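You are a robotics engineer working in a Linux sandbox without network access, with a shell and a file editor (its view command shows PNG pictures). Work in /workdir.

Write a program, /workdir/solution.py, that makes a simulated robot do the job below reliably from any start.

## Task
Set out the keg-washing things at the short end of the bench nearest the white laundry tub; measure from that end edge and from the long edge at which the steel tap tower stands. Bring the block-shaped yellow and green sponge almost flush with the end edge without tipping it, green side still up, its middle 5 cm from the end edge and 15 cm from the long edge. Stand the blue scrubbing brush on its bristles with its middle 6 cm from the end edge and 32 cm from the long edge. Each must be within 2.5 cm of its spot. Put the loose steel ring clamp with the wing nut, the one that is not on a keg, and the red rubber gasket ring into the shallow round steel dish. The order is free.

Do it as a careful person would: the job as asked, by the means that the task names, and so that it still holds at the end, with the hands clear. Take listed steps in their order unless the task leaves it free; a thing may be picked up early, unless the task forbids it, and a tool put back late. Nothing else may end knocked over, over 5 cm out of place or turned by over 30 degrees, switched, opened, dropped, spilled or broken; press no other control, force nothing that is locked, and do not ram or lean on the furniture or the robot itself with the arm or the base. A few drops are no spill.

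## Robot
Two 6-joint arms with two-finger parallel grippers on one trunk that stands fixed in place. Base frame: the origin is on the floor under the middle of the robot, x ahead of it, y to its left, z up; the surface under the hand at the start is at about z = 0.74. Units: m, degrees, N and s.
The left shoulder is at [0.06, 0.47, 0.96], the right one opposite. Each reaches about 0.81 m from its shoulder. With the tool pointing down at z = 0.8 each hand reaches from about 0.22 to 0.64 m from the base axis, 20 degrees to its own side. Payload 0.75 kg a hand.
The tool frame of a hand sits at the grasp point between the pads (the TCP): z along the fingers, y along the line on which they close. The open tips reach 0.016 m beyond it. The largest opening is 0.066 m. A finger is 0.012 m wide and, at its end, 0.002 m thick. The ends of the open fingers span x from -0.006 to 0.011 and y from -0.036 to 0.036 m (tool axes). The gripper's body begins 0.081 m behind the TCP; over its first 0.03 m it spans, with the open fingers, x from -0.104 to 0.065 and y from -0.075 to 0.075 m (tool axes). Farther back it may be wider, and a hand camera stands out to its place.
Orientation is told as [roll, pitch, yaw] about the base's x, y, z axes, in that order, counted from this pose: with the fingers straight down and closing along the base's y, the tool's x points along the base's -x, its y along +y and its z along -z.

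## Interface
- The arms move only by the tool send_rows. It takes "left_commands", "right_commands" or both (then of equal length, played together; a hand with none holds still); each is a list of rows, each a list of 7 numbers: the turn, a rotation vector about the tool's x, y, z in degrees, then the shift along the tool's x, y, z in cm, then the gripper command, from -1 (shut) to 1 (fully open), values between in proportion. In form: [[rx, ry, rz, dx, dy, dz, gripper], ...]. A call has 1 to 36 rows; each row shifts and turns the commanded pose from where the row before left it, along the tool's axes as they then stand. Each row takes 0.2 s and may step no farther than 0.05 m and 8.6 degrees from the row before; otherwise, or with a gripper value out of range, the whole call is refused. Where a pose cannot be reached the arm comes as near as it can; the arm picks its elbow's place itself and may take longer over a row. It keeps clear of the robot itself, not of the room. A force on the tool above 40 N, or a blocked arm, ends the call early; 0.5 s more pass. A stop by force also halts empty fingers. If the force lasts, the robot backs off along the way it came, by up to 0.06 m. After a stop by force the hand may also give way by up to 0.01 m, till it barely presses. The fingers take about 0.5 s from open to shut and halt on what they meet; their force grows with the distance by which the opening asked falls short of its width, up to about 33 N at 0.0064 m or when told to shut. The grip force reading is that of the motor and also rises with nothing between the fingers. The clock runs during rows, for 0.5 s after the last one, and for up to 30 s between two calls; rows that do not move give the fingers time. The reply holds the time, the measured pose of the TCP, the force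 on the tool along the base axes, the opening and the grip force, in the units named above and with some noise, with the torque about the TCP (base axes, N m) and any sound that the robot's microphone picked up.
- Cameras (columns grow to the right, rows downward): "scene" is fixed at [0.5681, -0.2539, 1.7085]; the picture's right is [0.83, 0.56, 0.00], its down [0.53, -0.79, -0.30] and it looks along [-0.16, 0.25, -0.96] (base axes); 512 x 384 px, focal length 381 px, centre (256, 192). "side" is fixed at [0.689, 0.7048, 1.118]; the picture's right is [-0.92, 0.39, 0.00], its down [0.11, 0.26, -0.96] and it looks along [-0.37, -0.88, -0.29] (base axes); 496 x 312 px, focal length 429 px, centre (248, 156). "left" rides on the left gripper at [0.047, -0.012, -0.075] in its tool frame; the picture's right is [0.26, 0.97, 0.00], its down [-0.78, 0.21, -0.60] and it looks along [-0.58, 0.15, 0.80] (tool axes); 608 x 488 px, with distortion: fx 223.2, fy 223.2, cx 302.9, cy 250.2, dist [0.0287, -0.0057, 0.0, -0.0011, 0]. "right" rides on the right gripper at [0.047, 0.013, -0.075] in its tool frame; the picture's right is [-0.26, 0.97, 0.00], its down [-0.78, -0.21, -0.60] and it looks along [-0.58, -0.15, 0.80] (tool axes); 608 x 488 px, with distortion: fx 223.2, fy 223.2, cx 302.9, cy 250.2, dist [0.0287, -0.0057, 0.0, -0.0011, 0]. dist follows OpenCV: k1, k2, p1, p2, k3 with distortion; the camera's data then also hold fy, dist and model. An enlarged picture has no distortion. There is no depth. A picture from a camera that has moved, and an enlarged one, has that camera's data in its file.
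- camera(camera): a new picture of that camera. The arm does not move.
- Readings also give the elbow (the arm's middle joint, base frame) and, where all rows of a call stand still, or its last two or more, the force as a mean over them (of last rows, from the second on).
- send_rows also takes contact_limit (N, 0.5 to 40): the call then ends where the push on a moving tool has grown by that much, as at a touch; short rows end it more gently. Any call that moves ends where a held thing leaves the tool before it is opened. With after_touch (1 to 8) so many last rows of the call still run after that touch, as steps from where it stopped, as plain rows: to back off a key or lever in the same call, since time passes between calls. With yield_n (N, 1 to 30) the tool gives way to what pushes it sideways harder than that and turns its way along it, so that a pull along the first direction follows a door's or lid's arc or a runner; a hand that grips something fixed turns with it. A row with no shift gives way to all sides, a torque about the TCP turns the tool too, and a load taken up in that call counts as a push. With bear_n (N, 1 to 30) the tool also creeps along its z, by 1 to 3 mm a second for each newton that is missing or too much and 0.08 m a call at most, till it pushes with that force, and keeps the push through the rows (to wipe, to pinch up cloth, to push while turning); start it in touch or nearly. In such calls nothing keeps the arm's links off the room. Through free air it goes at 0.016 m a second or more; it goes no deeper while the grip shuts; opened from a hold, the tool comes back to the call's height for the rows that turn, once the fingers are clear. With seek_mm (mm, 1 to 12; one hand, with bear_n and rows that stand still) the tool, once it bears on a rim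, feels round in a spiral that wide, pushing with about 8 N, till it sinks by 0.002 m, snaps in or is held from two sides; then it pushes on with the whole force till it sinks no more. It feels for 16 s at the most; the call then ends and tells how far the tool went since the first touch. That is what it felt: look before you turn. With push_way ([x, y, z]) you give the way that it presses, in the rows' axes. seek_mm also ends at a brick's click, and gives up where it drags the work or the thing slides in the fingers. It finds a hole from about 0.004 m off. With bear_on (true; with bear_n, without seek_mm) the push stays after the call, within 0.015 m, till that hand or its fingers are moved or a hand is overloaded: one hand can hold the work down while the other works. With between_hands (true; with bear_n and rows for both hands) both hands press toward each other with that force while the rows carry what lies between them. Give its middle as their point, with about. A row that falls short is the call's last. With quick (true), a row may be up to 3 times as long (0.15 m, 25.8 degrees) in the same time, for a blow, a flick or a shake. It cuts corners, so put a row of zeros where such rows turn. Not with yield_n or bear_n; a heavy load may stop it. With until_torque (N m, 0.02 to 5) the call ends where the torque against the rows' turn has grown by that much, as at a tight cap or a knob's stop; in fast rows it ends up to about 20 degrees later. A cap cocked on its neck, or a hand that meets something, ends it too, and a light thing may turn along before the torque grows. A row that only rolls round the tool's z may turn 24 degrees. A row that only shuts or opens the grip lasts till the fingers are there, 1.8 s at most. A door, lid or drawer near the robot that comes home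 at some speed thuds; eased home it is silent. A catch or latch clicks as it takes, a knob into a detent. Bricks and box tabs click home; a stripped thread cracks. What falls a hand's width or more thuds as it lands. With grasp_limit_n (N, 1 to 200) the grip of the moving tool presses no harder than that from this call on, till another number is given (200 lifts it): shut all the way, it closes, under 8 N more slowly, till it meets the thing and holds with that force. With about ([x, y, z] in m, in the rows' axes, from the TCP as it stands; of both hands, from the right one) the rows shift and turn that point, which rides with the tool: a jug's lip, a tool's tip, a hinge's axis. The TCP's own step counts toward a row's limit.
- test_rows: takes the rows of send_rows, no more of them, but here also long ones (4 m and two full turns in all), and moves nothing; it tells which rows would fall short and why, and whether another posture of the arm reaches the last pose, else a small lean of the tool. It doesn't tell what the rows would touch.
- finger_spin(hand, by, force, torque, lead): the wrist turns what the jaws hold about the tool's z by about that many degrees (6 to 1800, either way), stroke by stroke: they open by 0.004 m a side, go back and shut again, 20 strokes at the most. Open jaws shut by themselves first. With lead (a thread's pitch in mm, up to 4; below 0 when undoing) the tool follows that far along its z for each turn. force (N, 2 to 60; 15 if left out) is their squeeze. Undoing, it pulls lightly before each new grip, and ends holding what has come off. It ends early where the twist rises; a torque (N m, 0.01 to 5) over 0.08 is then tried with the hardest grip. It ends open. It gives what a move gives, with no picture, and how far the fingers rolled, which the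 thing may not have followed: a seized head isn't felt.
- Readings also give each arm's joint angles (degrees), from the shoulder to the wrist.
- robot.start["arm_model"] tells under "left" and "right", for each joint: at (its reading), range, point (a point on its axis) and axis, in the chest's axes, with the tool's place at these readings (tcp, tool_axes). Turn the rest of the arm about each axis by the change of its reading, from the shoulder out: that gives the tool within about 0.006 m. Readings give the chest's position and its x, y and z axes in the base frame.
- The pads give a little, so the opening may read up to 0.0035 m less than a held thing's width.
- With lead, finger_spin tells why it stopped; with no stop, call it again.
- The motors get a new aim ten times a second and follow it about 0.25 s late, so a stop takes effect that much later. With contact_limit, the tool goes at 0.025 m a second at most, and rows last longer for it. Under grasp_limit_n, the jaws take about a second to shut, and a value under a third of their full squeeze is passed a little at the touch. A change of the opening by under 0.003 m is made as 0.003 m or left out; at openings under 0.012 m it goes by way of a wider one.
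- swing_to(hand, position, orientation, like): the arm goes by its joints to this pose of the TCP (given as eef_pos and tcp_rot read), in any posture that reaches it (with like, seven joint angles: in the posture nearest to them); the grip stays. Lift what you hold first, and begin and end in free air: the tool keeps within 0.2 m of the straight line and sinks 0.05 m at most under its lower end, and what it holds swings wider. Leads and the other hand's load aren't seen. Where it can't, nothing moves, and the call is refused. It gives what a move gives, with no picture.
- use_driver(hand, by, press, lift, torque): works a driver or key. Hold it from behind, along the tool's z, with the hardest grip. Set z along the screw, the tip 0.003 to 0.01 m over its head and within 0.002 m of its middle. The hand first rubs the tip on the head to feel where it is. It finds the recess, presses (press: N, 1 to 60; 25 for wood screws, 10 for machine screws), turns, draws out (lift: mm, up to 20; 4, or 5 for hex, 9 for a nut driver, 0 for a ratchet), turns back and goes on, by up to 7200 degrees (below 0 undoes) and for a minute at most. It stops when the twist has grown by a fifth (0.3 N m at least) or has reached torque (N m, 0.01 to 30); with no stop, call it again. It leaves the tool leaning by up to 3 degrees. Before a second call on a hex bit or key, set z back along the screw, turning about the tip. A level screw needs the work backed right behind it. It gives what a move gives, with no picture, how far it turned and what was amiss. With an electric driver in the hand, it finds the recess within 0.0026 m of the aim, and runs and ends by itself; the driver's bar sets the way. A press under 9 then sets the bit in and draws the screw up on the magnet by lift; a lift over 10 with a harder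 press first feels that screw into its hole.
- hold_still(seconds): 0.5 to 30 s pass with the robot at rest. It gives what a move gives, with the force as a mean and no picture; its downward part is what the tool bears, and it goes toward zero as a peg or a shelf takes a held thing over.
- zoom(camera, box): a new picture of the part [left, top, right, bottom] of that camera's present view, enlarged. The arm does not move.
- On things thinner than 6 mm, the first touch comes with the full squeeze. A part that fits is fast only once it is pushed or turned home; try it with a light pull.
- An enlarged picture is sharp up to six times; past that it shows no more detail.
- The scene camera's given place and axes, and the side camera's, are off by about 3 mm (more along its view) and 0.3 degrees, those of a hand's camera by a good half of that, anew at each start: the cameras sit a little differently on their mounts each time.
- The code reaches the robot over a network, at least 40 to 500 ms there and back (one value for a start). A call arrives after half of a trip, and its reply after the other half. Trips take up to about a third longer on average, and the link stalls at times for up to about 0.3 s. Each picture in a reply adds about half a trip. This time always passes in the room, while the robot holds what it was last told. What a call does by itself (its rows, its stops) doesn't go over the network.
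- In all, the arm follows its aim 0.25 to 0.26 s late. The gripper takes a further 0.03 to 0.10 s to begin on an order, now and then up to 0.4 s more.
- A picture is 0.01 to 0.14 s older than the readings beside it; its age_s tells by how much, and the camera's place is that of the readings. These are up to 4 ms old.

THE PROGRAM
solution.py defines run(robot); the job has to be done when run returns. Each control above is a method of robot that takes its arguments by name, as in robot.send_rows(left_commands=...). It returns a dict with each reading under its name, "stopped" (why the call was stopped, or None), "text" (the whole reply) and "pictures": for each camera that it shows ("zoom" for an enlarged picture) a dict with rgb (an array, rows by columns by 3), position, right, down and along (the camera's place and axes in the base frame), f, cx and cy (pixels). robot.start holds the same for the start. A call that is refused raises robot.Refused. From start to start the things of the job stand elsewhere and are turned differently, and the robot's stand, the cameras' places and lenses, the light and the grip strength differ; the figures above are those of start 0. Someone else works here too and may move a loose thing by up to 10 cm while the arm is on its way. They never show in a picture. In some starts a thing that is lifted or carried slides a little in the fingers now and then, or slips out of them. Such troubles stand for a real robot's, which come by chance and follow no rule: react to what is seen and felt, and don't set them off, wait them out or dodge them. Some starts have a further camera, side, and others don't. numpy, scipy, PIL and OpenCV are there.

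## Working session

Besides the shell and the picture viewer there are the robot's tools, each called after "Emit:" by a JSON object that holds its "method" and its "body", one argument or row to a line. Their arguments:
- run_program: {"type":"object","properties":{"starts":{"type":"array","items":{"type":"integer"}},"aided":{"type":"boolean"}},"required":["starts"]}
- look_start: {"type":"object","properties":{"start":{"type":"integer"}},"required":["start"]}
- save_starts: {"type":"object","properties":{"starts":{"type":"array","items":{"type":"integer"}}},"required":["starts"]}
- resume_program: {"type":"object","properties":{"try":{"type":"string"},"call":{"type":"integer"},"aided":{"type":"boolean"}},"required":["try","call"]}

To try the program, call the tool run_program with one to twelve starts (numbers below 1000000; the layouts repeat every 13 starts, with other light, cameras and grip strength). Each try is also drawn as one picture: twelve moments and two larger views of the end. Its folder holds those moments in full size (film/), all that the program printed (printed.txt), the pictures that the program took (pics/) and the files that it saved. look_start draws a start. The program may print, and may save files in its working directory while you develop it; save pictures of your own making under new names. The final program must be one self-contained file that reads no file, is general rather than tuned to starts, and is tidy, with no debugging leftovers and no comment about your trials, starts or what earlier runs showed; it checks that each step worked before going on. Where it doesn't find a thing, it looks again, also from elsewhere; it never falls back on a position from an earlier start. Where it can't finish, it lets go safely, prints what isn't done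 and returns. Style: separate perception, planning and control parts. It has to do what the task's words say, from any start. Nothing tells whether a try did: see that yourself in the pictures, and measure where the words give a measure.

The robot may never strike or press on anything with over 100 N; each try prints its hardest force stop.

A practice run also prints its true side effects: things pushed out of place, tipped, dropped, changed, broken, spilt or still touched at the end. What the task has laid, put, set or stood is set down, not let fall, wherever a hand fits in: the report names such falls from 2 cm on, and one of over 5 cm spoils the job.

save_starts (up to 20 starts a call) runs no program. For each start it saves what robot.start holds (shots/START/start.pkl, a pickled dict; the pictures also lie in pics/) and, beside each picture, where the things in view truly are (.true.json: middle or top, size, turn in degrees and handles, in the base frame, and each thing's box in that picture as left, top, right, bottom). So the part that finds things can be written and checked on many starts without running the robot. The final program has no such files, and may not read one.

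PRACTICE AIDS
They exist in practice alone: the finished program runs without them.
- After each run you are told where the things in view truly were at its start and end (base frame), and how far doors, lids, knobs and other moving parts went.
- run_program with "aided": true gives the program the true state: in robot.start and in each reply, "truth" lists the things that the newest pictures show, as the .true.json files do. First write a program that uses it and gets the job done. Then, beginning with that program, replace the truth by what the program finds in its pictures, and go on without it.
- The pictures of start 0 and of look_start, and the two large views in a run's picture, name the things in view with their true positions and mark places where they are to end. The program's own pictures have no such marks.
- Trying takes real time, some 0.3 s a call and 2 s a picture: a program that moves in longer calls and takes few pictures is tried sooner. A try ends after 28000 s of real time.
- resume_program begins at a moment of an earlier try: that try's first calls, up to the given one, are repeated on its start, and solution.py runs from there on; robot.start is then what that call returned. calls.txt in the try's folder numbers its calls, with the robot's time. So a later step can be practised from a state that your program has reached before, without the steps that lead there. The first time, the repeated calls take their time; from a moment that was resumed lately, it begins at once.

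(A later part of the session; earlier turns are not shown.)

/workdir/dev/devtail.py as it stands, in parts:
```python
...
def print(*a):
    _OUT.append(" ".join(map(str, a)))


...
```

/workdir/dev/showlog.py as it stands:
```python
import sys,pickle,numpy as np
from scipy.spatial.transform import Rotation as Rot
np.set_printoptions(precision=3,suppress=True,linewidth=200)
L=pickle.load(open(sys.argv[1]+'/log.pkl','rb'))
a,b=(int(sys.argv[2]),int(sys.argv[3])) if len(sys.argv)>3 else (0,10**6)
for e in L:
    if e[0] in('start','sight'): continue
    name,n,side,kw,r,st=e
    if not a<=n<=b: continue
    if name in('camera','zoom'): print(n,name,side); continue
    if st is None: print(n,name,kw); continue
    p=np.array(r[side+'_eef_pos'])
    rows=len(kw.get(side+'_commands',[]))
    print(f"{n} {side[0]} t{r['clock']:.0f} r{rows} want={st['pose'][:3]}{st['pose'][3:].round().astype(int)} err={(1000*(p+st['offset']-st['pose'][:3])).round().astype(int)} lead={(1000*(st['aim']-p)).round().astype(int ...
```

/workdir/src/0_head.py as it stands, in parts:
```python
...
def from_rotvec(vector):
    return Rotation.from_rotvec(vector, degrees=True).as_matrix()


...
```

```bash
cd /workdir; cat > dev/kegdist.py <<'E'
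import sys,pickle,json,numpy as np
from scipy.spatial.transform import Rotation as Rot
np.set_printoptions(precision=3,suppress=True,linewidth=200)
def fkp(model,q):
    R=np.eye(3);t=np.zeros(3);P=[]
    for p,a,d in zip(model['point'],model['axis'],np.array(q)-model['at']):
        p=R@p+t;a=R@a;P.append(p)
        r=Rot.from_rotvec(a*d,degrees=True).as_matrix();R=r@R;t=r@(t-p)+p
    return np.array(P+[R@model['tcp']+t])
L=pickle.load(open(sys.argv[1]+'/log.pkl','rb'));S=L[0][1]
keg=np.array([float(sys.argv[2]),float(sys.argv[3])])
def d(p):
    lv=np.linalg.norm(p[:,:2]-keg,axis=1);o=p[:,2]-1.056
    a=np.hypot(np.maximum(lv-0.118,0),np.maximum(o,0))
    b=np.hypot(np.maximum(lv-0.06,0),np.maximum(p[:,2]-1.2,0))
    return np.minimum(a,b).min()
for e in L[1:]:
    if e[0]!='send_rows' or e[2]!='right':continue
    _,n,side,kw,r,st=e
    P=fkp(S['arm_model'][side],r[side+'_joint angles'])+S['chest position']
    s=np.linspace(0,1,20)[:,None]
    print(n,f"t{r['clock']:.0f} rows{len(kw['right_commands'])} upper {d(P[1]+s*(P[3]-P[1])):.3f} fore {d(P[3]+s*(P[5]-P[3])):.3f} hand {d(P[5]+s*(P[7]-P[5])):.3f}",'elbow',P[3],'wrist',P[5],np.round(r['right_ft_force']))
E
python dev/kegdist.py runs/010_start10 0.43 -0.37; cat runs/010_start10/calls.txt | sed -n 1,5p; ls runs/010_start10/film shots/10/pics
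```

```text
2 t7 rows10 upper 0.263 fore 0.272 hand 0.226 elbow [ 0.063 -0.459  1.265] wrist [ 0.149 -0.171  1.251] [ 5. 15.  4.]
4 t14 rows19 upper 0.108 fore 0.079 hand 0.162 elbow [ 0.245 -0.291  1.125] wrist [ 0.451 -0.091  1.041] [-19. -17.   2.]
6 t18 rows13 upper 0.217 fore 0.236 hand 0.322 elbow [ 0.122 -0.241  1.152] wrist [0.192 0.019 1.019] [ -4. -20.   1.]
8 t21 rows6 upper 0.211 fore 0.225 hand 0.324 elbow [ 0.132 -0.224  1.127] wrist [0.206 0.028 0.982] [ -6. -19.   4.]
9 t22 rows5 upper 0.205 fore 0.217 hand 0.325 elbow [ 0.141 -0.213  1.104] wrist [0.218 0.032 0.949] [ -6. -19.   6.]
11 t24 rows3 upper 0.204 fore 0.215 hand 0.325 elbow [ 0.143 -0.213  1.103] wrist [0.222 0.034 0.951] [ -8. -22.   4.]
12 t26 rows4 upper 0.204 fore 0.215 hand 0.324 elbow [ 0.143 -0.212  1.101] wrist [0.222 0.034 0.948] [ -4. -12.   6.]
13 t28 rows3 upper 0.204 fore 0.214 hand 0.325 elbow [ 0.144 -0.209  1.096] wrist [0.222 0.034 0.939] [-3. -7.  6.]
14 t29 rows3 upper 0.204 fore 0.214 hand 0.324 elbow [ 0.144 -0.208  1.092] wrist [0.222 0.034 0.931] [ -2. -10.   6.]
15 t31 rows3 upper 0.204 fore 0.214 hand 0.324 elbow [ 0.145 -0.206  1.089] wrist [0.222 0.033 0.925] [ -4. -12.   7.]
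16 t32 rows3 upper 0.204 fore 0.213 hand 0.324 elbow [ 0.145 -0.205  1.087] wrist [0.222 0.033 0.922] [ -5. -13.   6.]
17 t34 rows3 upper 0.204 fore 0.213 hand 0.325 elbow [ 0.145 -0.205  1.086] wrist [0.222 0.033 0.92 ] [ -5. -13.   8.]
18 t35 rows3 upper 0.204 fore 0.213 hand 0.325 elbow [ 0.145 -0.205  1.085] wrist [0.222 0.033 0.919] [ -7. -13.  10.]
19 t37 rows3 upper 0.204 fore 0.214 hand 0.326 elbow [ 0.145 -0.204  1.085] wrist [0.221 0.034 0.919] [ -9. -18.  14.]
20 t38 rows2 upper 0.204 fore 0.213 hand 0.325 elbow [ 0.145 -0.204  1.085] wrist [0.222 0.034 0.919] [ -4. -12.   6.]
21 t40 rows4 upper 0.204 fore 0.213 hand 0.325 elbow [ 0.145 -0.204  1.085] wrist [0.222 0.034 0.919] [ -5. -14.   5.]
22 t42 rows5 upper 0.204 fore 0.214 hand 0.323 elbow [ 0.144 -0.208  1.094] wrist [0.221 0.032 0.931] [  7.  21. -10.]
23 t44 rows5 upper 0.193 fore 0.200 hand 0.306 elbow [ 0.157 -0.217  1.101] wrist [0.248 0.021 0.942] [ 6. 17. -9.]
24 t46 rows5 upper 0.182 fore 0.188 hand 0.289 elbow [ 0.168 -0.224  1.106] wrist [0.272 0.01  0.949] [ 9. 22. -9.]
25 t48 rows5 upper 0.171 fore 0.173 hand 0.271 elbow [ 0.181 -0.231  1.108] wrist [ 0.298 -0.001  0.956] [-1.  1. -8.]
26 t50 rows5 upper 0.160 fore 0.158 hand 0.254 elbow [ 0.193 -0.24   1.112] wrist [ 0.324 -0.013  0.966] [-1. -1. -8.]
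27 t52 rows5 upper 0.147 fore 0.142 hand 0.235 elbow [ 0.205 -0.248  1.112] wrist [ 0.35  -0.026  0.97 ] [-5. -4. -4.]
28 t54 rows5 upper 0.134 fore 0.127 hand 0.221 elbow [ 0.217 -0.253  1.107] wrist [ 0.375 -0.035  0.974] [-14. -17.   6.]
29 t56 rows5 upper 0.119 fore 0.109 hand 0.206 elbow [ 0.231 -0.259  1.1  ] wrist [ 0.401 -0.048  0.972] [-16. -19.   4.]
30 t58 rows5 upper 0.103 fore 0.093 hand 0.193 elbow [ 0.243 -0.264  1.092] wrist [ 0.426 -0.059  0.972] [-18. -20.   4.]
31 t59 rows5 upper 0.086 fore 0.076 hand 0.182 elbow [ 0.256 -0.27   1.082] wrist [ 0.452 -0.071  0.973] [-20. -20.   4.]
32 t61 rows5 upper 0.070 fore 0.061 hand 0.173 elbow [ 0.269 -0.276  1.07 ] wrist [ 0.477 -0.083  0.973] [-23. -21.   4.]
33 t63 rows4 upper 0.074 fore 0.061 hand 0.167 elbow [ 0.266 -0.279  1.081] wrist [ 0.471 -0.088  0.974] [25. 22. -8.]
35 t65 rows3 upper 0.075 fore 0.061 hand 0.165 elbow [ 0.265 -0.279  1.083] wrist [ 0.47  -0.089  0.973] [10.  9. -8.]
36 t67 rows5 upper 0.074 fore 0.061 hand 0.166 elbow [ 0.265 -0.278  1.081] wrist [ 0.47  -0.088  0.97 ] [-3. -2.  6.]
37 t68 rows3 upper 0.073 fore 0.061 hand 0.167 elbow [ 0.267 -0.277  1.077] wrist [ 0.47  -0.088  0.963] [-5. -6.  5.]
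38 t70 rows3 upper 0.071 fore 0.061 hand 0.167 elbow [ 0.268 -0.276  1.072] wrist [ 0.47  -0.088  0.954] [-16. -16.   5.]
39 t72 rows3 upper 0.070 fore 0.061 hand 0.167 elbow [ 0.269 -0.275  1.067] wrist [ 0.47  -0.088  0.945] [-17. -17.   6.]
40 t73 rows3 upper 0.069 fore 0.061 hand 0.167 elbow [ 0.27  -0.274  1.063] wrist [ 0.47  -0.088  0.938] [-18. -16.   7.]
41 t74 rows3 upper 0.068 fore 0.061 hand 0.167 elbow [ 0.271 -0.273  1.06 ] wrist [ 0.47  -0.088  0.931] [-18. -16.   7.]
42 t76 rows3 upper 0.068 fore 0.061 hand 0.167 elbow [ 0.272 -0.272  1.058] wrist [ 0.47  -0.088  0.928] [-14. -14.   7.]
43 t78 rows3 upper 0.068 fore 0.061 hand 0.167 elbow [ 0.272 -0.272  1.056] wrist [ 0.47  -0.088  0.926] [-14. -13.   7.]
44 t79 rows3 upper 0.068 fore 0.061 hand 0.167 elbow [ 0.273 -0.272  1.055] wrist [ 0.47  -0.088  0.924] [-17. -16.   8.]
45 t81 rows3 upper 0.067 fore 0.061 hand 0.167 elbow [ 0.273 -0.272  1.055] wrist [ 0.47  -0.088  0.924] [-14. -13.   9.]
46 t82 rows3 upper 0.067 fore 0.061 hand 0.167 elbow [ 0.273 -0.272  1.054] wrist [ 0.47  -0.088  0.922] [-17. -16.  11.]
47 t84 rows2 upper 0.067 fore 0.061 hand 0.167 elbow [ 0.273 -0.272  1.054] wrist [ 0.47  -0.088  0.922] [-13. -12.   6.]
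48 t86 rows4 upper 0.067 fore 0.061 hand 0.167 elbow [ 0.273 -0.272  1.054] wrist [ 0.471 -0.088  0.923] [-3. -2.  1.]
49 t88 rows6 upper 0.069 fore 0.061 hand 0.167 elbow [ 0.269 -0.275  1.068] wrist [ 0.471 -0.088  0.949] [ 19.  18. -11.]
50 t90 rows5 upper 0.076 fore 0.061 hand 0.166 elbow [ 0.265 -0.28   1.084] wrist [ 0.47  -0.089  0.977] [21. 20. -8.]
51 t95 rows21 upper 0.264 fore 0.272 hand 0.225 elbow [ 0.063 -0.46   1.265] wrist [ 0.148 -0.173  1.251] [ 5. 16.  4.]
53 t102 rows19 upper 0.084 fore 0.061 hand 0.156 elbow [ 0.262 -0.295  1.108] wrist [ 0.486 -0.102  1.057] [-24. -19.  -1.]
55 t106 rows13 upper 0.233 fore 0.166 hand 0.111 elbow [ 0.114 -0.368  1.243] wrist [ 0.216 -0.174  1.038] [ 9. 12. -6.]
57 t109 rows5 upper 0.224 fore 0.157 hand 0.107 elbow [ 0.126 -0.351  1.234] wrist [ 0.222 -0.179  1.007] [1. 4. 8.]
58 t111 rows6 upper 0.210 fore 0.149 hand 0.102 elbow [ 0.144 -0.328  1.217] wrist [ 0.232 -0.18   0.971] [ -8. -10.   7.]
60 t113 rows3 upper 0.207 fore 0.145 hand 0.102 elbow [ 0.148 -0.327  1.216] wrist [ 0.24  -0.177  0.973] [ -6. -10.   4.]
61 t115 rows4 upper 0.206 fore 0.146 hand 0.103 elbow [ 0.149 -0.324  1.213] wrist [ 0.239 -0.176  0.968] [-1. -2.  5.]
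62 t116 rows3 upper 0.203 fore 0.146 hand 0.102 elbow [ 0.152 -0.319  1.21 ] wrist [ 0.239 -0.176  0.961] [-0. -1.  6.]
63 t118 rows3 upper 0.201 fore 0.146 hand 0.102 elbow [ 0.155 -0.315  1.206] wrist [ 0.239 -0.176  0.953] [-0. -1.  7.]
64 t119 rows3 upper 0.198 fore 0.146 hand 0.102 elbow [ 0.157 -0.311  1.202] wrist [ 0.239 -0.177  0.946] [-1. -2.  6.]
65 t121 rows3 upper 0.197 fore 0.146 hand 0.102 elbow [ 0.159 -0.308  1.2  ] wrist [ 0.239 -0.176  0.942] [-2. -4.  6.]
66 t122 rows3 upper 0.196 fore 0.146 hand 0.102 elbow [ 0.16  -0.306  1.198] wrist [ 0.239 -0.177  0.939] [-3. -4.  8.]
67 t124 rows3 upper 0.195 fore 0.146 hand 0.102 elbow [ 0.16  -0.305  1.197] wrist [ 0.238 -0.177  0.937] [-3. -4.  8.]
68 t125 rows3 upper 0.195 fore 0.147 hand 0.103 elbow [ 0.16  -0.304  1.196] wrist [ 0.238 -0.176  0.936] [-7. -7. 18.]
69 t127 rows2 upper 0.195 fore 0.147 hand 0.103 elbow [ 0.16  -0.304  1.196] wrist [ 0.238 -0.176  0.936] [-6. -4. 12.]
70 t129 rows4 upper 0.195 fore 0.146 hand 0.101 elbow [ 0.161 -0.305  1.196] wrist [ 0.239 -0.177  0.936] [-3. -4. 10.]
71 t130 rows5 upper 0.203 fore 0.146 hand 0.103 elbow [ 0.152 -0.319  1.209] wrist [ 0.238 -0.178  0.959] [  9.  11. -14.]
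72 t132 rows3 upper 0.201 fore 0.146 hand 0.103 elbow [ 0.154 -0.316  1.207] wrist [ 0.239 -0.177  0.955] [ -6. -12.   2.]
73 t134 rows5 upper 0.195 fore 0.133 hand 0.106 elbow [ 0.162 -0.318  1.204] wrist [ 0.262 -0.17   0.963] [ -9. -10.   5.]
74 t136 rows5 upper 0.188 fore 0.121 hand 0.114 elbow [ 0.172 -0.318  1.2  ] wrist [ 0.286 -0.162  0.97 ] [-10. -11.   3.]
75 t138 rows5 upper 0.180 fore 0.110 hand 0.122 elbow [ 0.182 -0.317  1.195] wrist [ 0.311 -0.155  0.977] [-10. -12.   2.]
76 t140 rows5 upper 0.171 fore 0.100 hand 0.124 elbow [ 0.192 -0.315  1.188] wrist [ 0.336 -0.147  0.985] [-11. -12.   1.]
77 t142 rows5 upper 0.159 fore 0.089 hand 0.121 elbow [ 0.205 -0.313  1.179] wrist [ 0.363 -0.141  0.991] [-13. -14.   0.]
78 t144 rows5 upper 0.140 fore 0.079 hand 0.124 elbow [ 0.221 -0.306  1.162] wrist [ 0.395 -0.131  0.991] [-15. -14.   0.]
79 t146 rows5 upper 0.116 fore 0.068 hand 0.132 elbow [ 0.241 -0.299  1.138] wrist [ 0.431 -0.12   0.991] [-18. -16.   0.]
80 t147 rows5 upper 0.087 fore 0.056 hand 0.146 elbow [ 0.26  -0.292  1.108] wrist [ 0.466 -0.109  0.991] [-21. -17.  -0.]
81 t149 rows5 upper 0.055 fore 0.044 hand 0.165 elbow [ 0.28  -0.284  1.063] wrist [ 0.502 -0.097  0.99 ] [-26. -22.   0.]
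82 t151 rows3 upper 0.059 fore 0.049 hand 0.166 elbow [ 0.277 -0.282  1.064] wrist [ 0.494 -0.094  0.976] [ 4.  3. -1.]
83 t153 rows4 upper 0.060 fore 0.049 hand 0.165 elbow [ 0.277 -0.282  1.067] wrist [ 0.494 -0.095  0.979] [-4. -3. -1.]
84 t154 rows3 upper 0.060 fore 0.049 hand 0.165 elbow [ 0.277 -0.282  1.067] wrist [ 0.494 -0.095  0.979] [-7. -6. -2.]
85 t156 rows4 upper 0.060 fore 0.049 hand 0.165 elbow [ 0.276 -0.282  1.066] wrist [ 0.493 -0.094  0.978] [-1. -1.  3.]
86 t158 rows3 upper 0.059 fore 0.049 hand 0.165 elbow [ 0.277 -0.281  1.063] wrist [ 0.493 -0.094  0.971] [-2. -3.  3.]
87 t159 rows3 upper 0.058 fore 0.049 hand 0.165 elbow [ 0.279 -0.28   1.058] wrist [ 0.493 -0.094  0.962] [-4. -4.  4.]
88 t160 rows3 upper 0.058 fore 0.049 hand 0.165 elbow [ 0.28  -0.279  1.054] wrist [ 0.493 -0.094  0.953] [-11.  -9.   4.]
89 t162 rows3 upper 0.057 fore 0.049 hand 0.165 elbow [ 0.281 -0.279  1.051] wrist [ 0.494 -0.094  0.948] [-20. -18.   6.]
90 t164 rows3 upper 0.057 fore 0.049 hand 0.165 elbow [ 0.281 -0.279  1.049] wrist [ 0.494 -0.094  0.945] [-18. -16.   8.]
91 t165 rows3 upper 0.057 fore 0.049 hand 0.165 elbow [ 0.281 -0.278  1.047] wrist [ 0.494 -0.094  0.943] [-19. -17.   8.]
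92 t166 rows3 upper 0.056 fore 0.048 hand 0.165 elbow [ 0.282 -0.278  1.046] wrist [ 0.495 -0.095  0.942] [-19. -17.   9.]
93 t168 rows3 upper 0.056 fore 0.048 hand 0.165 elbow [ 0.282 -0.278  1.046] wrist [ 0.495 -0.095  0.942] [-15. -14.  11.]
94 t169 rows3 upper 0.056 fore 0.048 hand 0.165 elbow [ 0.282 -0.278  1.046] wrist [ 0.495 -0.094  0.942] [-7. -7.  0.]
95 t171 rows4 upper 0.056 fore 0.049 hand 0.166 elbow [ 0.282 -0.278  1.046] wrist [ 0.495 -0.094  0.942] [-3. -3.  1.]
96 t173 rows5 upper 0.059 fore 0.049 hand 0.166 elbow [ 0.277 -0.281  1.062] wrist [ 0.493 -0.093  0.971] [25. 21. -8.]
97 t175 rows6 upper 0.065 fore 0.050 hand 0.165 elbow [ 0.273 -0.285  1.079] wrist [ 0.493 -0.094  1.012] [ 2.  2. -9.]
98 t177 rows5 upper 0.071 fore 0.053 hand 0.165 elbow [ 0.269 -0.288  1.089] wrist [ 0.493 -0.094  1.041] [-2. -1. -9.]
99 t182 rows19 upper 0.263 fore 0.274 hand 0.226 elbow [ 0.063 -0.459  1.265] wrist [ 0.145 -0.171  1.249] [ 5. 15.  3.]
1 4.2 s send_rows
2 7.2 s send_rows
3 7.6 s camera
4 13.8 s send_rows
5 14.2 s camera
runs/010_start10/film:
00_0s.png
01_21s.png
02_44s.png
03_67s.png
04_95s.png
05_115s.png
06_154s.png
07_193s.png
08_227s.png
09_270s.png
10_320s.png
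11_364s.png

shots/10/pics:
000_left.json
000_left.png
000_left.true.json
000_right.json
000_right.png
000_right.true.json
000_scene.json
000_scene.png
000_scene.true.json
000_side.json
000_side.png
000_side.true.json
```

```bash
cd /workdir; for r in 009_start10 009_start12 009_start7 009_start8 010_start12; do n=${r##*start}; k=$(python -c "
import json;t=json.load(open('shots/$n/pics/000_scene.true.json'))['things'];print(*[x for x in t if x['name']=='small keg'][0]['centre'][:2])"); echo $r $k; python dev/kegdist.py runs/$r $k | sort -k7,7n | head -3; done; python - <<'E'
import json,glob
names={}
for f in glob.glob('/workdir/shots/*/pics/*.true.json'):
    for t in json.load(open(f))['things']:
        names[t['name']]=names.get(t['name'],0)+1
print(names)
E
```

```text
009_start10 0.43 -0.37
313 t524 rows3 upper 0.058 fore 0.050 hand 0.172 elbow [ 0.281 -0.277  1.046] wrist [ 0.497 -0.088  0.959] [-7. -6.  3.]
323 t540 rows4 upper 0.057 fore 0.050 hand 0.167 elbow [ 0.281 -0.277  1.046] wrist [ 0.493 -0.092  0.943] [-2. -2.  0.]
309 t518 rows2 upper 0.061 fore 0.051 hand 0.171 elbow [ 0.276 -0.28   1.064] wrist [ 0.494 -0.089  0.99 ] [-26. -23.   0.]
009_start12 0.43 -0.42
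169 t253 rows4 upper 0.062 fore 0.058 hand 0.196 elbow [ 0.297 -0.299  1.05 ] wrist [ 0.538 -0.125  1.007] [-30. -21.  -1.]
170 t254 rows2 upper 0.062 fore 0.058 hand 0.196 elbow [ 0.297 -0.299  1.049] wrist [ 0.538 -0.125  1.006] [-29. -20.  -1.]
172 t256 rows2 upper 0.062 fore 0.058 hand 0.196 elbow [ 0.297 -0.299  1.049] wrist [ 0.538 -0.125  1.007] [6. 5. 2.]
009_start7 0.43 -0.42
67 t91 rows4 upper 0.081 fore 0.079 hand 0.217 elbow [ 0.285 -0.284  1.05 ] wrist [ 0.513 -0.096  0.996] [-25. -20.  -0.]
68 t92 rows2 upper 0.081 fore 0.079 hand 0.217 elbow [ 0.285 -0.284  1.05 ] wrist [ 0.513 -0.096  0.996] [1. 1. 0.]
25 t36 rows4 upper 0.084 fore 0.080 hand 0.205 elbow [ 0.279 -0.288  1.073] wrist [ 0.5   -0.105  0.987] [-22. -18.   1.]
009_start8 0.43 -0.32
2 t6 rows11 upper 0.278 fore 0.259 hand 0.200 elbow [ 0.064 -0.454  1.265] wrist [ 0.15  -0.167  1.253] [ 6. 14.  6.]
010_start12 0.43 -0.42
76 t123 rows5 upper 0.061 fore 0.058 hand 0.199 elbow [ 0.3   -0.297  1.037] wrist [ 0.541 -0.123  0.994] [-31. -22.  -1.]
27 t46 rows5 upper 0.069 fore 0.062 hand 0.184 elbow [ 0.289 -0.3    1.07 ] wrist [ 0.517 -0.131  0.974] [-24. -17.   4.]
84 t135 rows3 upper 0.065 fore 0.062 hand 0.198 elbow [ 0.299 -0.293  1.033] wrist [ 0.531 -0.12   0.953] [-25. -20.   5.]
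{'sponge': 160, 'bench': 148, 'scrubbing brush': 160, 'spare clamp': 160, 'steel parts dish': 160, 'red spare gasket': 160, 'spare clamp jaw': 160, 'spare clamp swing bolt': 160, 'spare clamp wing nut': 160, 'small keg clamp jaw': 160, 'small keg clamp wing nut': 160, 'small keg gas post': 160, 'small keg cap': 160, 'small keg': 148, 'small keg clamp swing bolt': 60, 'small keg clamp': 152, 'spare clamp washer': 12, 'small keg beer post': 36, 'spanner': 4}
```

View /workdir/runs/010_start10/film/06_154s.png

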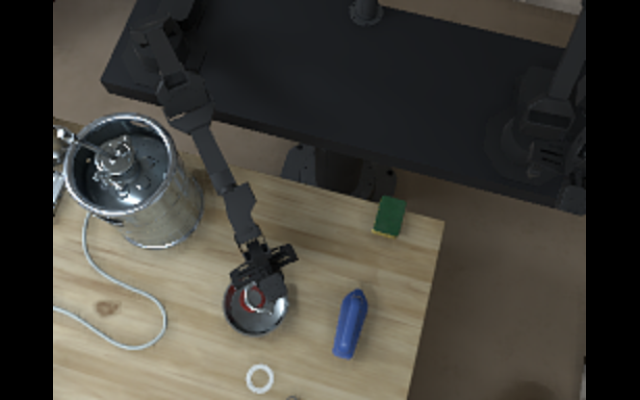

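```bash
cd /workdir; python dev/showlog.py runs/010_start10 76 99; sed -n 78,86p runs/010_start10/calls.txt; printf 'def run(robot):\n    pass\n' > solution.py
```

```text
76 r t140 r5 want=[ 0.427 -0.114  0.804][16 28  0] err=[0 2 0] lead=[ 3  0 -3] F=[-11 -12   1] w=9.5 g=32 
77 r t142 r5 want=[ 0.45  -0.098  0.812][21 28  0] err=[-1  1 -2] lead=[ 3  0 -1] F=[-13 -14   0] w=9.5 g=32 
78 r t144 r5 want=[ 0.479 -0.079  0.812][27 28  0] err=[-1  1 -1] lead=[3 1 0] F=[-15 -14   0] w=9.5 g=32 
79 r t146 r5 want=[ 0.508 -0.06   0.812][33 28  0] err=[0 2 1] lead=[3 1 0] F=[-18 -16   0] w=9.5 g=32 
80 r t147 r5 want=[ 0.537 -0.041  0.812][39 28  0] err=[0 1 0] lead=[4 1 1] F=[-21 -17   0] w=9.5 g=31 
81 r t149 r5 want=[ 0.566 -0.022  0.812][45 28  0] err=[0 2 0] lead=[3 0 2] F=[-26 -22   0] w=9.5 g=32 
82 r t151 r3 want=[ 0.566 -0.022  0.812][45 28  0] err=[ -5   0 -16] lead=[ 5  4 33] F=[ 4  3 -1] w=9.5 g=32 stopped in row 3 (right hand): the force on the tool passed its limit at 40 N (the readings are from after the stop); the commanded pose is now the me
83 r t153 r4 want=[ 0.566 -0.022  0.812][45 28  0] err=[ -4  -1 -13] lead=[ 5  4 30] F=[-4 -3 -1] w=9.5 g=32 stopped in row 4 (right hand): the force on the tool passed its limit at 40 N (the readings are from after the stop); the commanded pose is now the me
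84 r t154 r3 want=[ 0.563 -0.023  0.798][45 26  1] err=[-1 -1  0] lead=[ 2  3 10] F=[-7 -6 -2] w=9.5 g=32 
85 r t156 r4 want=[ 0.563 -0.023  0.793][45 26  1] err=[2 0 5] lead=[-1  1 -5] F=[-1 -1  3] w=9.5 g=32 
86 r t158 r3 want=[ 0.563 -0.023  0.785][45 26  1] err=[2 1 6] lead=[-1  1 -6] F=[-2 -3  3] w=9.5 g=32 
87 r t159 r3 want=[ 0.563 -0.023  0.777][45 26  1] err=[1 0 5] lead=[-1  1 -5] F=[-4 -4  4] w=9.5 g=32 
88 r t160 r3 want=[ 0.563 -0.023  0.769][45 26  1] err=[ 1 -1  3] lead=[-1  2 -4] F=[-11  -9   4] w=9.5 g=32 
89 r t162 r3 want=[ 0.563 -0.023  0.762][45 26  1] err=[ 1 -1  5] lead=[-1  2 -5] F=[-20 -18   6] w=9.5 g=32 
90 r t164 r3 want=[ 0.563 -0.023  0.758][45 26  1] err=[2 0 7] lead=[-2  1 -8] F=[-18 -16   8] w=9.5 g=32 
91 r t165 r3 want=[ 0.563 -0.023  0.754][45 26  1] err=[3 0 9] lead=[ -3   1 -10] F=[-19 -17   8] w=9.5 g=32 
92 r t166 r3 want=[ 0.563 -0.023  0.751][45 26  1] err=[ 5  0 12] lead=[ -4   1 -12] F=[-19 -17   9] w=9.5 g=32 
93 r t168 r3 want=[ 0.563 -0.023  0.748][45 26  1] err=[ 5  1 15] lead=[ -5   1 -15] F=[-15 -14  11] w=9.5 g=32 
94 r t169 r3 want=[ 0.563 -0.023  0.761][45 26  1] err=[4 0 1] lead=[-4  1 -1] F=[-7 -7  0] w=9.5 g=32 
95 r t171 r4 want=[ 0.563 -0.023  0.761][45 26  1] err=[3 1 1] lead=[-2  1 -1] F=[-3 -3  1] w=39.5 g=0 
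96 r t173 r5 want=[ 0.563 -0.023  0.794][45 26  1] err=[ 1  0 -4] lead=[ 0  3 20] F=[25 21 -8] w=39.5 g=0 
97 r t175 r6 want=[ 0.563 -0.023  0.827][45 26  1] err=[2 1 5] lead=[ 3  5 26] F=[ 2  2 -9] w=39.5 g=0 
98 r t177 r5 want=[ 0.563 -0.023  0.86 ][45 26  1] err=[0 0 0] lead=[ 3  4 27] F=[-2 -1 -9] w=39.5 g=0 
99 r t182 r19 want=[ 0.15 -0.17  1.05][0 0 0] err=[ 0 -1 -1] lead=[-1 -1  4] F=[ 5 15  3] w=39.5 g=0 
78 143.5 s send_rows
79 145.5 s send_rows
80 147.4 s send_rows
81 149.3 s send_rows
82 151.0 s send_rows
83 152.8 s send_rows
84 154.2 s send_rows
85 156.0 s send_rows
86 157.5 s send_rows
```

Emit:
{"method": "resume_program", "body": {
  "try": "010_start10",
  "call": 80
}}

```text
start 10: the program ran to its end; ended at 148 s after 0 calls; force stops 0; side effects: spare clamp is still touched; picture: runs/011_start10/film.png
truly, at the start (base frame, m): sponge middle [0.304, 0.195, 0.756]; bench top [0.55, -0.415, 0.74], turned 90.0 degrees; scrubbing brush middle [0.58, 0.167, 0.782], turned -180.0 degrees; spare clamp middle [0.327, -0.188, 0.749], turned -174.0 degrees; steel parts dish middle [0.599, -0.059, 0.76], turned 127.0 degrees; red spare gasket middle [0.348, 0.041, 0.742], turned -8.0 degrees; spare clamp swing bolt middle [0.286, -0.214, 0.75], turned to 0.1 degrees (shut 0.0, open 95.0); spare clamp jaw middle [0.334, -0.226, 0.749], turned to -0.1 degrees (shut 0.0, open 115.0); spare clamp wing nut middle [0.29, -0.245, 0.75], turned to 45.9 degrees (shut 0.0, open 2520.0); small keg clamp jaw middle [0.433, -0.349, 1.057], turned to -0.2 degrees (shut 0.0, open 115.0); small keg clamp wing nut middle [0.481, -0.341, 1.057], turned to 4.7 degrees (shut 0.0, open 2520.0); small keg cap middle [0.43, -0.371, 0.983], turned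 90.0 degrees; small keg gas post middle [0.417, -0.362, 1.081], turned to 0.0 degrees (shut 0.0, open 180.0); small keg middle [0.43, -0.37, 0.898], turned 90.0 degrees; small keg clamp middle [0.43, -0.386, 1.057], turned -8.0 degrees; small keg beer post middle [0.455, -0.398, 1.194], turned to 0.0 degrees (shut 0.0, open 180.0)
truly, at the end (base frame, m): sponge middle [0.304, 0.195, 0.756]; bench top [0.55, -0.415, 0.74], turned 90.0 degrees; scrubbing brush middle [0.58, 0.167, 0.782], turned -180.0 degrees; spare clamp middle [0.537, -0.053, 0.802], turned -139.0 degrees; steel parts dish middle [0.598, -0.057, 0.76], turned 125.0 degrees; red spare gasket middle [0.587, -0.072, 0.744], turned -26.0 degrees; spare clamp jaw middle [0.564, -0.08, 0.801], turned to -0.0 degrees (shut 0.0, open 115.0); spare clamp swing bolt middle [0.518, -0.098, 0.802], turned to -0.0 degrees (shut 0.0, open 95.0); spare clamp washer middle [0.526, -0.107, 0.802], slid to 0.0002 (shut 0.0, open 0.01); spare clamp wing nut middle [0.538, -0.121, 0.802], turned to 46.5 degrees (shut 0.0, open 2520.0); white spare gasket middle [0.755, 0.0, 0.742], turned 90.0 degrees; spanner middle [0.775, 0.18, 0.745], turned 96.0 degrees; small keg middle [0.43, -0.37, 0.898], turned 90.0 degrees; small keg clamp wing nut middle [0.481, -0.341, 1.057], turned to 4.7 degrees (shut 0.0, open 2520.0); small keg cap middle [0.43, -0.371, 0.983], turned 90.0 degrees; small keg clamp jaw middle [0.433, -0.349, 1.057], turned to -0.2 degrees (shut 0.0, open 115.0)
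truly, parts that move: spare clamp swing bolt turns from 0 (shut) to 95 (open) degrees: 0.1 at the start, 0 to 0.1 on the way, -0 at the end; spare clamp jaw turns from 0 (shut) to 115 (open) degrees: -0.1 at the start, -0.1 to -0 on the way, -0 at the end; spare clamp wing nut turns from 0 (shut) to 2520 (open) degrees: 45.9 at the start, 45.9 to 46.5 on the way, 46.5 at the end; small keg clamp jaw turns from 0 (shut) to 115 (open) degrees: -0.2 at the start, -0.2 to -0.2 on the way, -0.2 at the end; small keg clamp wing nut turns from 0 (shut) to 2520 (open) degrees: 4.7 at the start, 4.7 to 4.7 on the way, 4.7 at the end; small keg gas post turns from 0 (shut) to 180 (open) degrees: 0 at the start, 0 to 0 on the way, 0 at the end; small keg beer post turns from 0 (shut) to 180 (open) degrees: 0 at the start, 0 to 0 on the way, 0 at the end; dial turns from 0 (shut) to 355 (open) degrees: 0 at the start, 0 to 0 on the way, 0 at the end
```

Emit:
{"method": "resume_program", "body": {
  "try": "010_start10",
  "call": 84
}}

```text
start 10: the program ran to its end; ended at 154 s after 0 calls; force stops 2, the hardest at 40 N; side effects: spare clamp is still touched; picture: runs/012_start10/film.png
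truly, at the start (base frame, m): sponge middle [0.304, 0.195, 0.756]; bench top [0.55, -0.415, 0.74], turned 90.0 degrees; scrubbing brush middle [0.58, 0.167, 0.782], turned -180.0 degrees; spare clamp middle [0.327, -0.188, 0.749], turned -174.0 degrees; steel parts dish middle [0.599, -0.059, 0.76], turned 127.0 degrees; red spare gasket middle [0.348, 0.041, 0.742], turned -8.0 degrees; spare clamp swing bolt middle [0.286, -0.214, 0.75], turned to 0.1 degrees (shut 0.0, open 95.0); spare clamp jaw middle [0.334, -0.226, 0.749], turned to -0.1 degrees (shut 0.0, open 115.0); spare clamp wing nut middle [0.29, -0.245, 0.75], turned to 45.9 degrees (shut 0.0, open 2520.0); small keg clamp jaw middle [0.433, -0.349, 1.057], turned to -0.2 degrees (shut 0.0, open 115.0); small keg clamp wing nut middle [0.481, -0.341, 1.057], turned to 4.7 degrees (shut 0.0, open 2520.0); small keg cap middle [0.43, -0.371, 0.983], turned 90.0 degrees; small keg gas post middle [0.417, -0.362, 1.081], turned to 0.0 degrees (shut 0.0, open 180.0); small keg middle [0.43, -0.37, 0.898], turned 90.0 degrees; small keg clamp middle [0.43, -0.386, 1.057], turned -8.0 degrees; small keg beer post middle [0.455, -0.398, 1.194], turned to 0.0 degrees (shut 0.0, open 180.0)
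truly, at the end (base frame, m): sponge middle [0.304, 0.195, 0.756]; bench top [0.55, -0.415, 0.74], turned 90.0 degrees; scrubbing brush middle [0.58, 0.167, 0.782], turned -180.0 degrees; spare clamp middle [0.565, -0.038, 0.791], turned -135.0 degrees; steel parts dish middle [0.598, -0.057, 0.76], turned 125.0 degrees; red spare gasket middle [0.587, -0.072, 0.744], turned -26.0 degrees; spare clamp jaw middle [0.594, -0.063, 0.791], turned to -0.0 degrees (shut 0.0, open 115.0); spare clamp swing bolt middle [0.549, -0.084, 0.792], turned to -0.0 degrees (shut 0.0, open 95.0); spare clamp washer middle [0.558, -0.092, 0.792], slid to 0.0002 (shut 0.0, open 0.01); spare clamp wing nut middle [0.571, -0.106, 0.792], turned to 46.7 degrees (shut 0.0, open 2520.0); white spare gasket middle [0.755, 0.0, 0.742], turned 90.0 degrees; spanner middle [0.775, 0.18, 0.745], turned 96.0 degrees; small keg middle [0.43, -0.37, 0.898], turned 90.0 degrees; dial middle [0.95, -0.07, 0.788], turned to 0.0 degrees (shut 0.0, open 355.0); kitchen timer middle [0.95, -0.07, 0.757], turned 90.0 degrees; small keg clamp wing nut middle [0.481, -0.341, 1.057], turned to 4.7 degrees (shut 0.0, open 2520.0)
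truly, parts that move: spare clamp swing bolt turns from 0 (shut) to 95 (open) degrees: 0.1 at the start, -0 to 0.1 on the way, -0 at the end; spare clamp jaw turns from 0 (shut) to 115 (open) degrees: -0.1 at the start, -0.1 to -0 on the way, -0 at the end; spare clamp wing nut turns from 0 (shut) to 2520 (open) degrees: 45.9 at the start, 45.9 to 46.7 on the way, 46.7 at the end; small keg clamp jaw turns from 0 (shut) to 115 (open) degrees: -0.2 at the start, -0.2 to -0.2 on the way, -0.2 at the end; small keg clamp wing nut turns from 0 (shut) to 2520 (open) degrees: 4.7 at the start, 4.7 to 4.7 on the way, 4.7 at the end; small keg gas post turns from 0 (shut) to 180 (open) degrees: 0 at the start, 0 to 0 on the way, 0 at the end; small keg beer post turns from 0 (shut) to 180 (open) degrees: 0 at the start, 0 to 0 on the way, 0 at the end; spare clamp washer slides from 0 (shut) to 10 (open) mm: 0.2 at the start, 0.2 to 0.2 on the way, 0.2 at the end
```

Emit:
{"method": "resume_program", "body": {
  "try": "010_start10",
  "call": 100
}}

```text
start 10: the program ran to its end; ended at 182 s after 0 calls; force stops 2, the hardest at 40 N; side effects: the machine was left at fault (fault keg); the machine was left at fault (fault small keg); picture: runs/013_start10/film.png
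truly, at the start (base frame, m): sponge middle [0.304, 0.195, 0.756]; bench top [0.55, -0.415, 0.74], turned 90.0 degrees; scrubbing brush middle [0.58, 0.167, 0.782], turned -180.0 degrees; spare clamp middle [0.327, -0.188, 0.749], turned -174.0 degrees; steel parts dish middle [0.599, -0.059, 0.76], turned 127.0 degrees; red spare gasket middle [0.348, 0.041, 0.742], turned -8.0 degrees; spare clamp swing bolt middle [0.286, -0.214, 0.75], turned to 0.1 degrees (shut 0.0, open 95.0); spare clamp jaw middle [0.334, -0.226, 0.749], turned to -0.1 degrees (shut 0.0, open 115.0); spare clamp wing nut middle [0.29, -0.245, 0.75], turned to 45.9 degrees (shut 0.0, open 2520.0); small keg clamp jaw middle [0.433, -0.349, 1.057], turned to -0.2 degrees (shut 0.0, open 115.0); small keg clamp wing nut middle [0.481, -0.341, 1.057], turned to 4.7 degrees (shut 0.0, open 2520.0); small keg cap middle [0.43, -0.371, 0.983], turned 90.0 degrees; small keg gas post middle [0.417, -0.362, 1.081], turned to 0.0 degrees (shut 0.0, open 180.0); small keg middle [0.43, -0.37, 0.898], turned 90.0 degrees; small keg clamp middle [0.43, -0.386, 1.057], turned -8.0 degrees; small keg beer post middle [0.455, -0.398, 1.194], turned to 0.0 degrees (shut 0.0, open 180.0)
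truly, at the end (base frame, m): sponge middle [0.304, 0.195, 0.756]; bench top [0.55, -0.415, 0.74], turned 90.0 degrees; scrubbing brush middle [0.58, 0.167, 0.782], turned -180.0 degrees; spare clamp middle [0.558, -0.028, 0.754], turned -137.0 degrees; steel parts dish middle [0.572, -0.05, 0.76], turned 124.0 degrees; red spare gasket middle [0.563, -0.066, 0.744], turned -28.0 degrees; small keg gas post middle [0.417, -0.362, 1.081], turned to 0.0 degrees (shut 0.0, open 180.0); small keg clamp jaw middle [0.433, -0.349, 1.057], turned to -0.0 degrees (shut 0.0, open 115.0); small keg cap middle [0.43, -0.371, 0.983], turned 90.0 degrees; small keg clamp middle [0.43, -0.386, 1.057], turned -8.0 degrees; small keg clamp wing nut middle [0.481, -0.341, 1.057], turned to 4.9 degrees (shut 0.0, open 2520.0); small keg middle [0.43, -0.37, 0.898], turned 90.0 degrees; small keg beer post middle [0.455, -0.398, 1.194], turned to 0.0 degrees (shut 0.0, open 180.0)
truly, parts that move: spare clamp swing bolt turns from 0 (shut) to 95 (open) degrees: 0.1 at the start, -0 to 0.1 on the way, -0 at the end; spare clamp jaw turns from 0 (shut) to 115 (open) degrees: -0.1 at the start, -0.1 to -0 on the way, -0 at the end; spare clamp wing nut turns from 0 (shut) to 2520 (open) degrees: 45.9 at the start, 45.9 to 47.2 on the way, 47.2 at the end; small keg clamp jaw turns from 0 (shut) to 115 (open) degrees: -0.2 at the start, -0.2 to -0 on the way, -0 at the end; small keg clamp wing nut turns from 0 (shut) to 2520 (open) degrees: 4.7 at the start, 4.7 to 4.9 on the way, 4.9 at the end; small keg gas post turns from 0 (shut) to 180 (open) degrees: 0 at the start, 0 to 0 on the way, 0 at the end; small keg beer post turns from 0 (shut) to 180 (open) degrees: 0 at the start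, 0 to 0 on the way, 0 at the end; spare clamp washer slides from 0 (shut) to 10 (open) mm: 0.2 at the start, 0.2 to 0.2 on the way, 0.2 at the end
```

Emit:
{"method": "resume_program", "body": {
  "try": "010_start10",
  "call": 98
}}

```text
start 10: the program ran to its end; ended at 177 s after 0 calls; force stops 2, the hardest at 40 N; side effects: the machine was left at fault (fault keg); the machine was left at fault (fault small keg); picture: runs/014_start10/film.png
truly, at the start (base frame, m): sponge middle [0.304, 0.195, 0.756]; bench top [0.55, -0.415, 0.74], turned 90.0 degrees; scrubbing brush middle [0.58, 0.167, 0.782], turned -180.0 degrees; spare clamp middle [0.327, -0.188, 0.749], turned -174.0 degrees; steel parts dish middle [0.599, -0.059, 0.76], turned 127.0 degrees; red spare gasket middle [0.348, 0.041, 0.742], turned -8.0 degrees; spare clamp swing bolt middle [0.286, -0.214, 0.75], turned to 0.1 degrees (shut 0.0, open 95.0); spare clamp jaw middle [0.334, -0.226, 0.749], turned to -0.1 degrees (shut 0.0, open 115.0); spare clamp wing nut middle [0.29, -0.245, 0.75], turned to 45.9 degrees (shut 0.0, open 2520.0); small keg clamp jaw middle [0.433, -0.349, 1.057], turned to -0.2 degrees (shut 0.0, open 115.0); small keg clamp wing nut middle [0.481, -0.341, 1.057], turned to 4.7 degrees (shut 0.0, open 2520.0); small keg cap middle [0.43, -0.371, 0.983], turned 90.0 degrees; small keg gas post middle [0.417, -0.362, 1.081], turned to 0.0 degrees (shut 0.0, open 180.0); small keg middle [0.43, -0.37, 0.898], turned 90.0 degrees; small keg clamp middle [0.43, -0.386, 1.057], turned -8.0 degrees; small keg beer post middle [0.455, -0.398, 1.194], turned to 0.0 degrees (shut 0.0, open 180.0)
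truly, at the end (base frame, m): sponge middle [0.304, 0.195, 0.756]; bench top [0.55, -0.415, 0.74], turned 90.0 degrees; scrubbing brush middle [0.58, 0.167, 0.782], turned -180.0 degrees; spare clamp middle [0.558, -0.028, 0.754], turned -137.0 degrees; steel parts dish middle [0.572, -0.05, 0.76], turned 124.0 degrees; red spare gasket middle [0.563, -0.066, 0.744], turned -28.0 degrees; spare clamp jaw middle [0.586, -0.054, 0.755], turned to -0.0 degrees (shut 0.0, open 115.0); spare clamp washer middle [0.549, -0.082, 0.758], slid to 0.0002 (shut 0.0, open 0.01); spare clamp wing nut middle [0.562, -0.096, 0.759], turned to 47.2 degrees (shut 0.0, open 2520.0); white spare gasket middle [0.755, 0.0, 0.742], turned 90.0 degrees; spanner middle [0.775, 0.18, 0.745], turned 96.0 degrees; small keg middle [0.43, -0.37, 0.898], turned 90.0 degrees; small keg clamp wing nut middle [0.481, -0.341, 1.057], turned to 4.9 degrees (shut 0.0, open 2520.0); small keg clamp jaw middle [0.433, -0.349, 1.057], turned to -0.0 degrees (shut 0.0, open 115.0); small keg cap middle [0.43, -0.371, 0.983], turned 90.0 degrees; dial middle [0.95, -0.07, 0.788], turned to 0.0 degrees (shut 0.0, open 355.0)
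truly, parts that move: spare clamp swing bolt turns from 0 (shut) to 95 (open) degrees: 0.1 at the start, -0 to 0.1 on the way, -0 at the end; spare clamp jaw turns from 0 (shut) to 115 (open) degrees: -0.1 at the start, -0.1 to -0 on the way, -0 at the end; spare clamp wing nut turns from 0 (shut) to 2520 (open) degrees: 45.9 at the start, 45.9 to 47.2 on the way, 47.2 at the end; small keg clamp jaw turns from 0 (shut) to 115 (open) degrees: -0.2 at the start, -0.2 to -0 on the way, -0 at the end; small keg clamp wing nut turns from 0 (shut) to 2520 (open) degrees: 4.7 at the start, 4.7 to 4.9 on the way, 4.9 at the end; small keg gas post turns from 0 (shut) to 180 (open) degrees: 0 at the start, 0 to 0 on the way, 0 at the end; small keg beer post turns from 0 (shut) to 180 (open) degrees: 0 at the start, 0 to 0 on the way, 0 at the end; spare clamp washer slides from 0 (shut) to 10 (open) mm: 0.2 at the start, 0.2 to 0.2 on the way, 0.2 at the end
```

Emit:
{"method": "resume_program", "body": {
  "try": "010_start10",
  "call": 94
}}

```text
start 10: the program ran to its end; ended at 170 s after 0 calls; force stops 2, the hardest at 40 N; side effects: spare clamp is still touched; small keg is still touched; parts dish is still touched; the machine was left at fault (fault keg); the machine was left at fault (fault small keg); picture: runs/015_start10/film.png
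truly, at the start (base frame, m): sponge middle [0.304, 0.195, 0.756]; bench top [0.55, -0.415, 0.74], turned 90.0 degrees; scrubbing brush middle [0.58, 0.167, 0.782], turned -180.0 degrees; spare clamp middle [0.327, -0.188, 0.749], turned -174.0 degrees; steel parts dish middle [0.599, -0.059, 0.76], turned 127.0 degrees; red spare gasket middle [0.348, 0.041, 0.742], turned -8.0 degrees; spare clamp swing bolt middle [0.286, -0.214, 0.75], turned to 0.1 degrees (shut 0.0, open 95.0); spare clamp jaw middle [0.334, -0.226, 0.749], turned to -0.1 degrees (shut 0.0, open 115.0); spare clamp wing nut middle [0.29, -0.245, 0.75], turned to 45.9 degrees (shut 0.0, open 2520.0); small keg clamp jaw middle [0.433, -0.349, 1.057], turned to -0.2 degrees (shut 0.0, open 115.0); small keg clamp wing nut middle [0.481, -0.341, 1.057], turned to 4.7 degrees (shut 0.0, open 2520.0); small keg cap middle [0.43, -0.371, 0.983], turned 90.0 degrees; small keg gas post middle [0.417, -0.362, 1.081], turned to 0.0 degrees (shut 0.0, open 180.0); small keg middle [0.43, -0.37, 0.898], turned 90.0 degrees; small keg clamp middle [0.43, -0.386, 1.057], turned -8.0 degrees; small keg beer post middle [0.455, -0.398, 1.194], turned to 0.0 degrees (shut 0.0, open 180.0)
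truly, at the end (base frame, m): sponge middle [0.304, 0.195, 0.756]; bench top [0.55, -0.415, 0.74], turned 90.0 degrees; scrubbing brush middle [0.58, 0.167, 0.782], turned -180.0 degrees; spare clamp middle [0.569, -0.037, 0.755], turned -135.0 degrees; steel parts dish middle [0.586, -0.059, 0.761], turned 125.0 degrees; red spare gasket middle [0.576, -0.074, 0.745], turned -26.0 degrees; spare clamp jaw middle [0.598, -0.061, 0.756], turned to -0.0 degrees (shut 0.0, open 115.0); spare clamp swing bolt middle [0.554, -0.082, 0.756], turned to -0.0 degrees (shut 0.0, open 95.0); spare clamp washer middle [0.562, -0.091, 0.756], slid to 0.0002 (shut 0.0, open 0.01); spare clamp wing nut middle [0.575, -0.104, 0.757], turned to 47.1 degrees (shut 0.0, open 2520.0); white spare gasket middle [0.755, 0.0, 0.742], turned 90.0 degrees; spanner middle [0.775, 0.18, 0.745], turned 96.0 degrees; small keg middle [0.43, -0.37, 0.898], turned 90.0 degrees; kitchen timer middle [0.95, -0.07, 0.757], turned 90.0 degrees; dial middle [0.95, -0.07, 0.788], turned to 0.0 degrees (shut 0.0, open 355.0); beer line middle [0.609, -0.435, 0.746]
truly, parts that move: spare clamp swing bolt turns from 0 (shut) to 95 (open) degrees: 0.1 at the start, -0 to 0.1 on the way, -0 at the end; spare clamp jaw turns from 0 (shut) to 115 (open) degrees: -0.1 at the start, -0.1 to -0 on the way, -0 at the end; spare clamp wing nut turns from 0 (shut) to 2520 (open) degrees: 45.9 at the start, 45.9 to 47.1 on the way, 47.1 at the end; small keg clamp jaw turns from 0 (shut) to 115 (open) degrees: -0.2 at the start, -0.2 to -0.2 on the way, -0.2 at the end; small keg clamp wing nut turns from 0 (shut) to 2520 (open) degrees: 4.7 at the start, 4.7 to 4.7 on the way, 4.7 at the end; small keg gas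 post turns from 0 (shut) to 180 (open) degrees: 0 at the start, 0 to 0 on the way, 0 at the end; small keg beer post turns from 0 (shut) to 180 (open) degrees: 0 at the start, 0 to 0 on the way, 0 at the end; spare clamp washer slides from 0 (shut) to 10 (open) mm: 0.2 at the start, 0.2 to 0.2 on the way, 0.2 at the end
```

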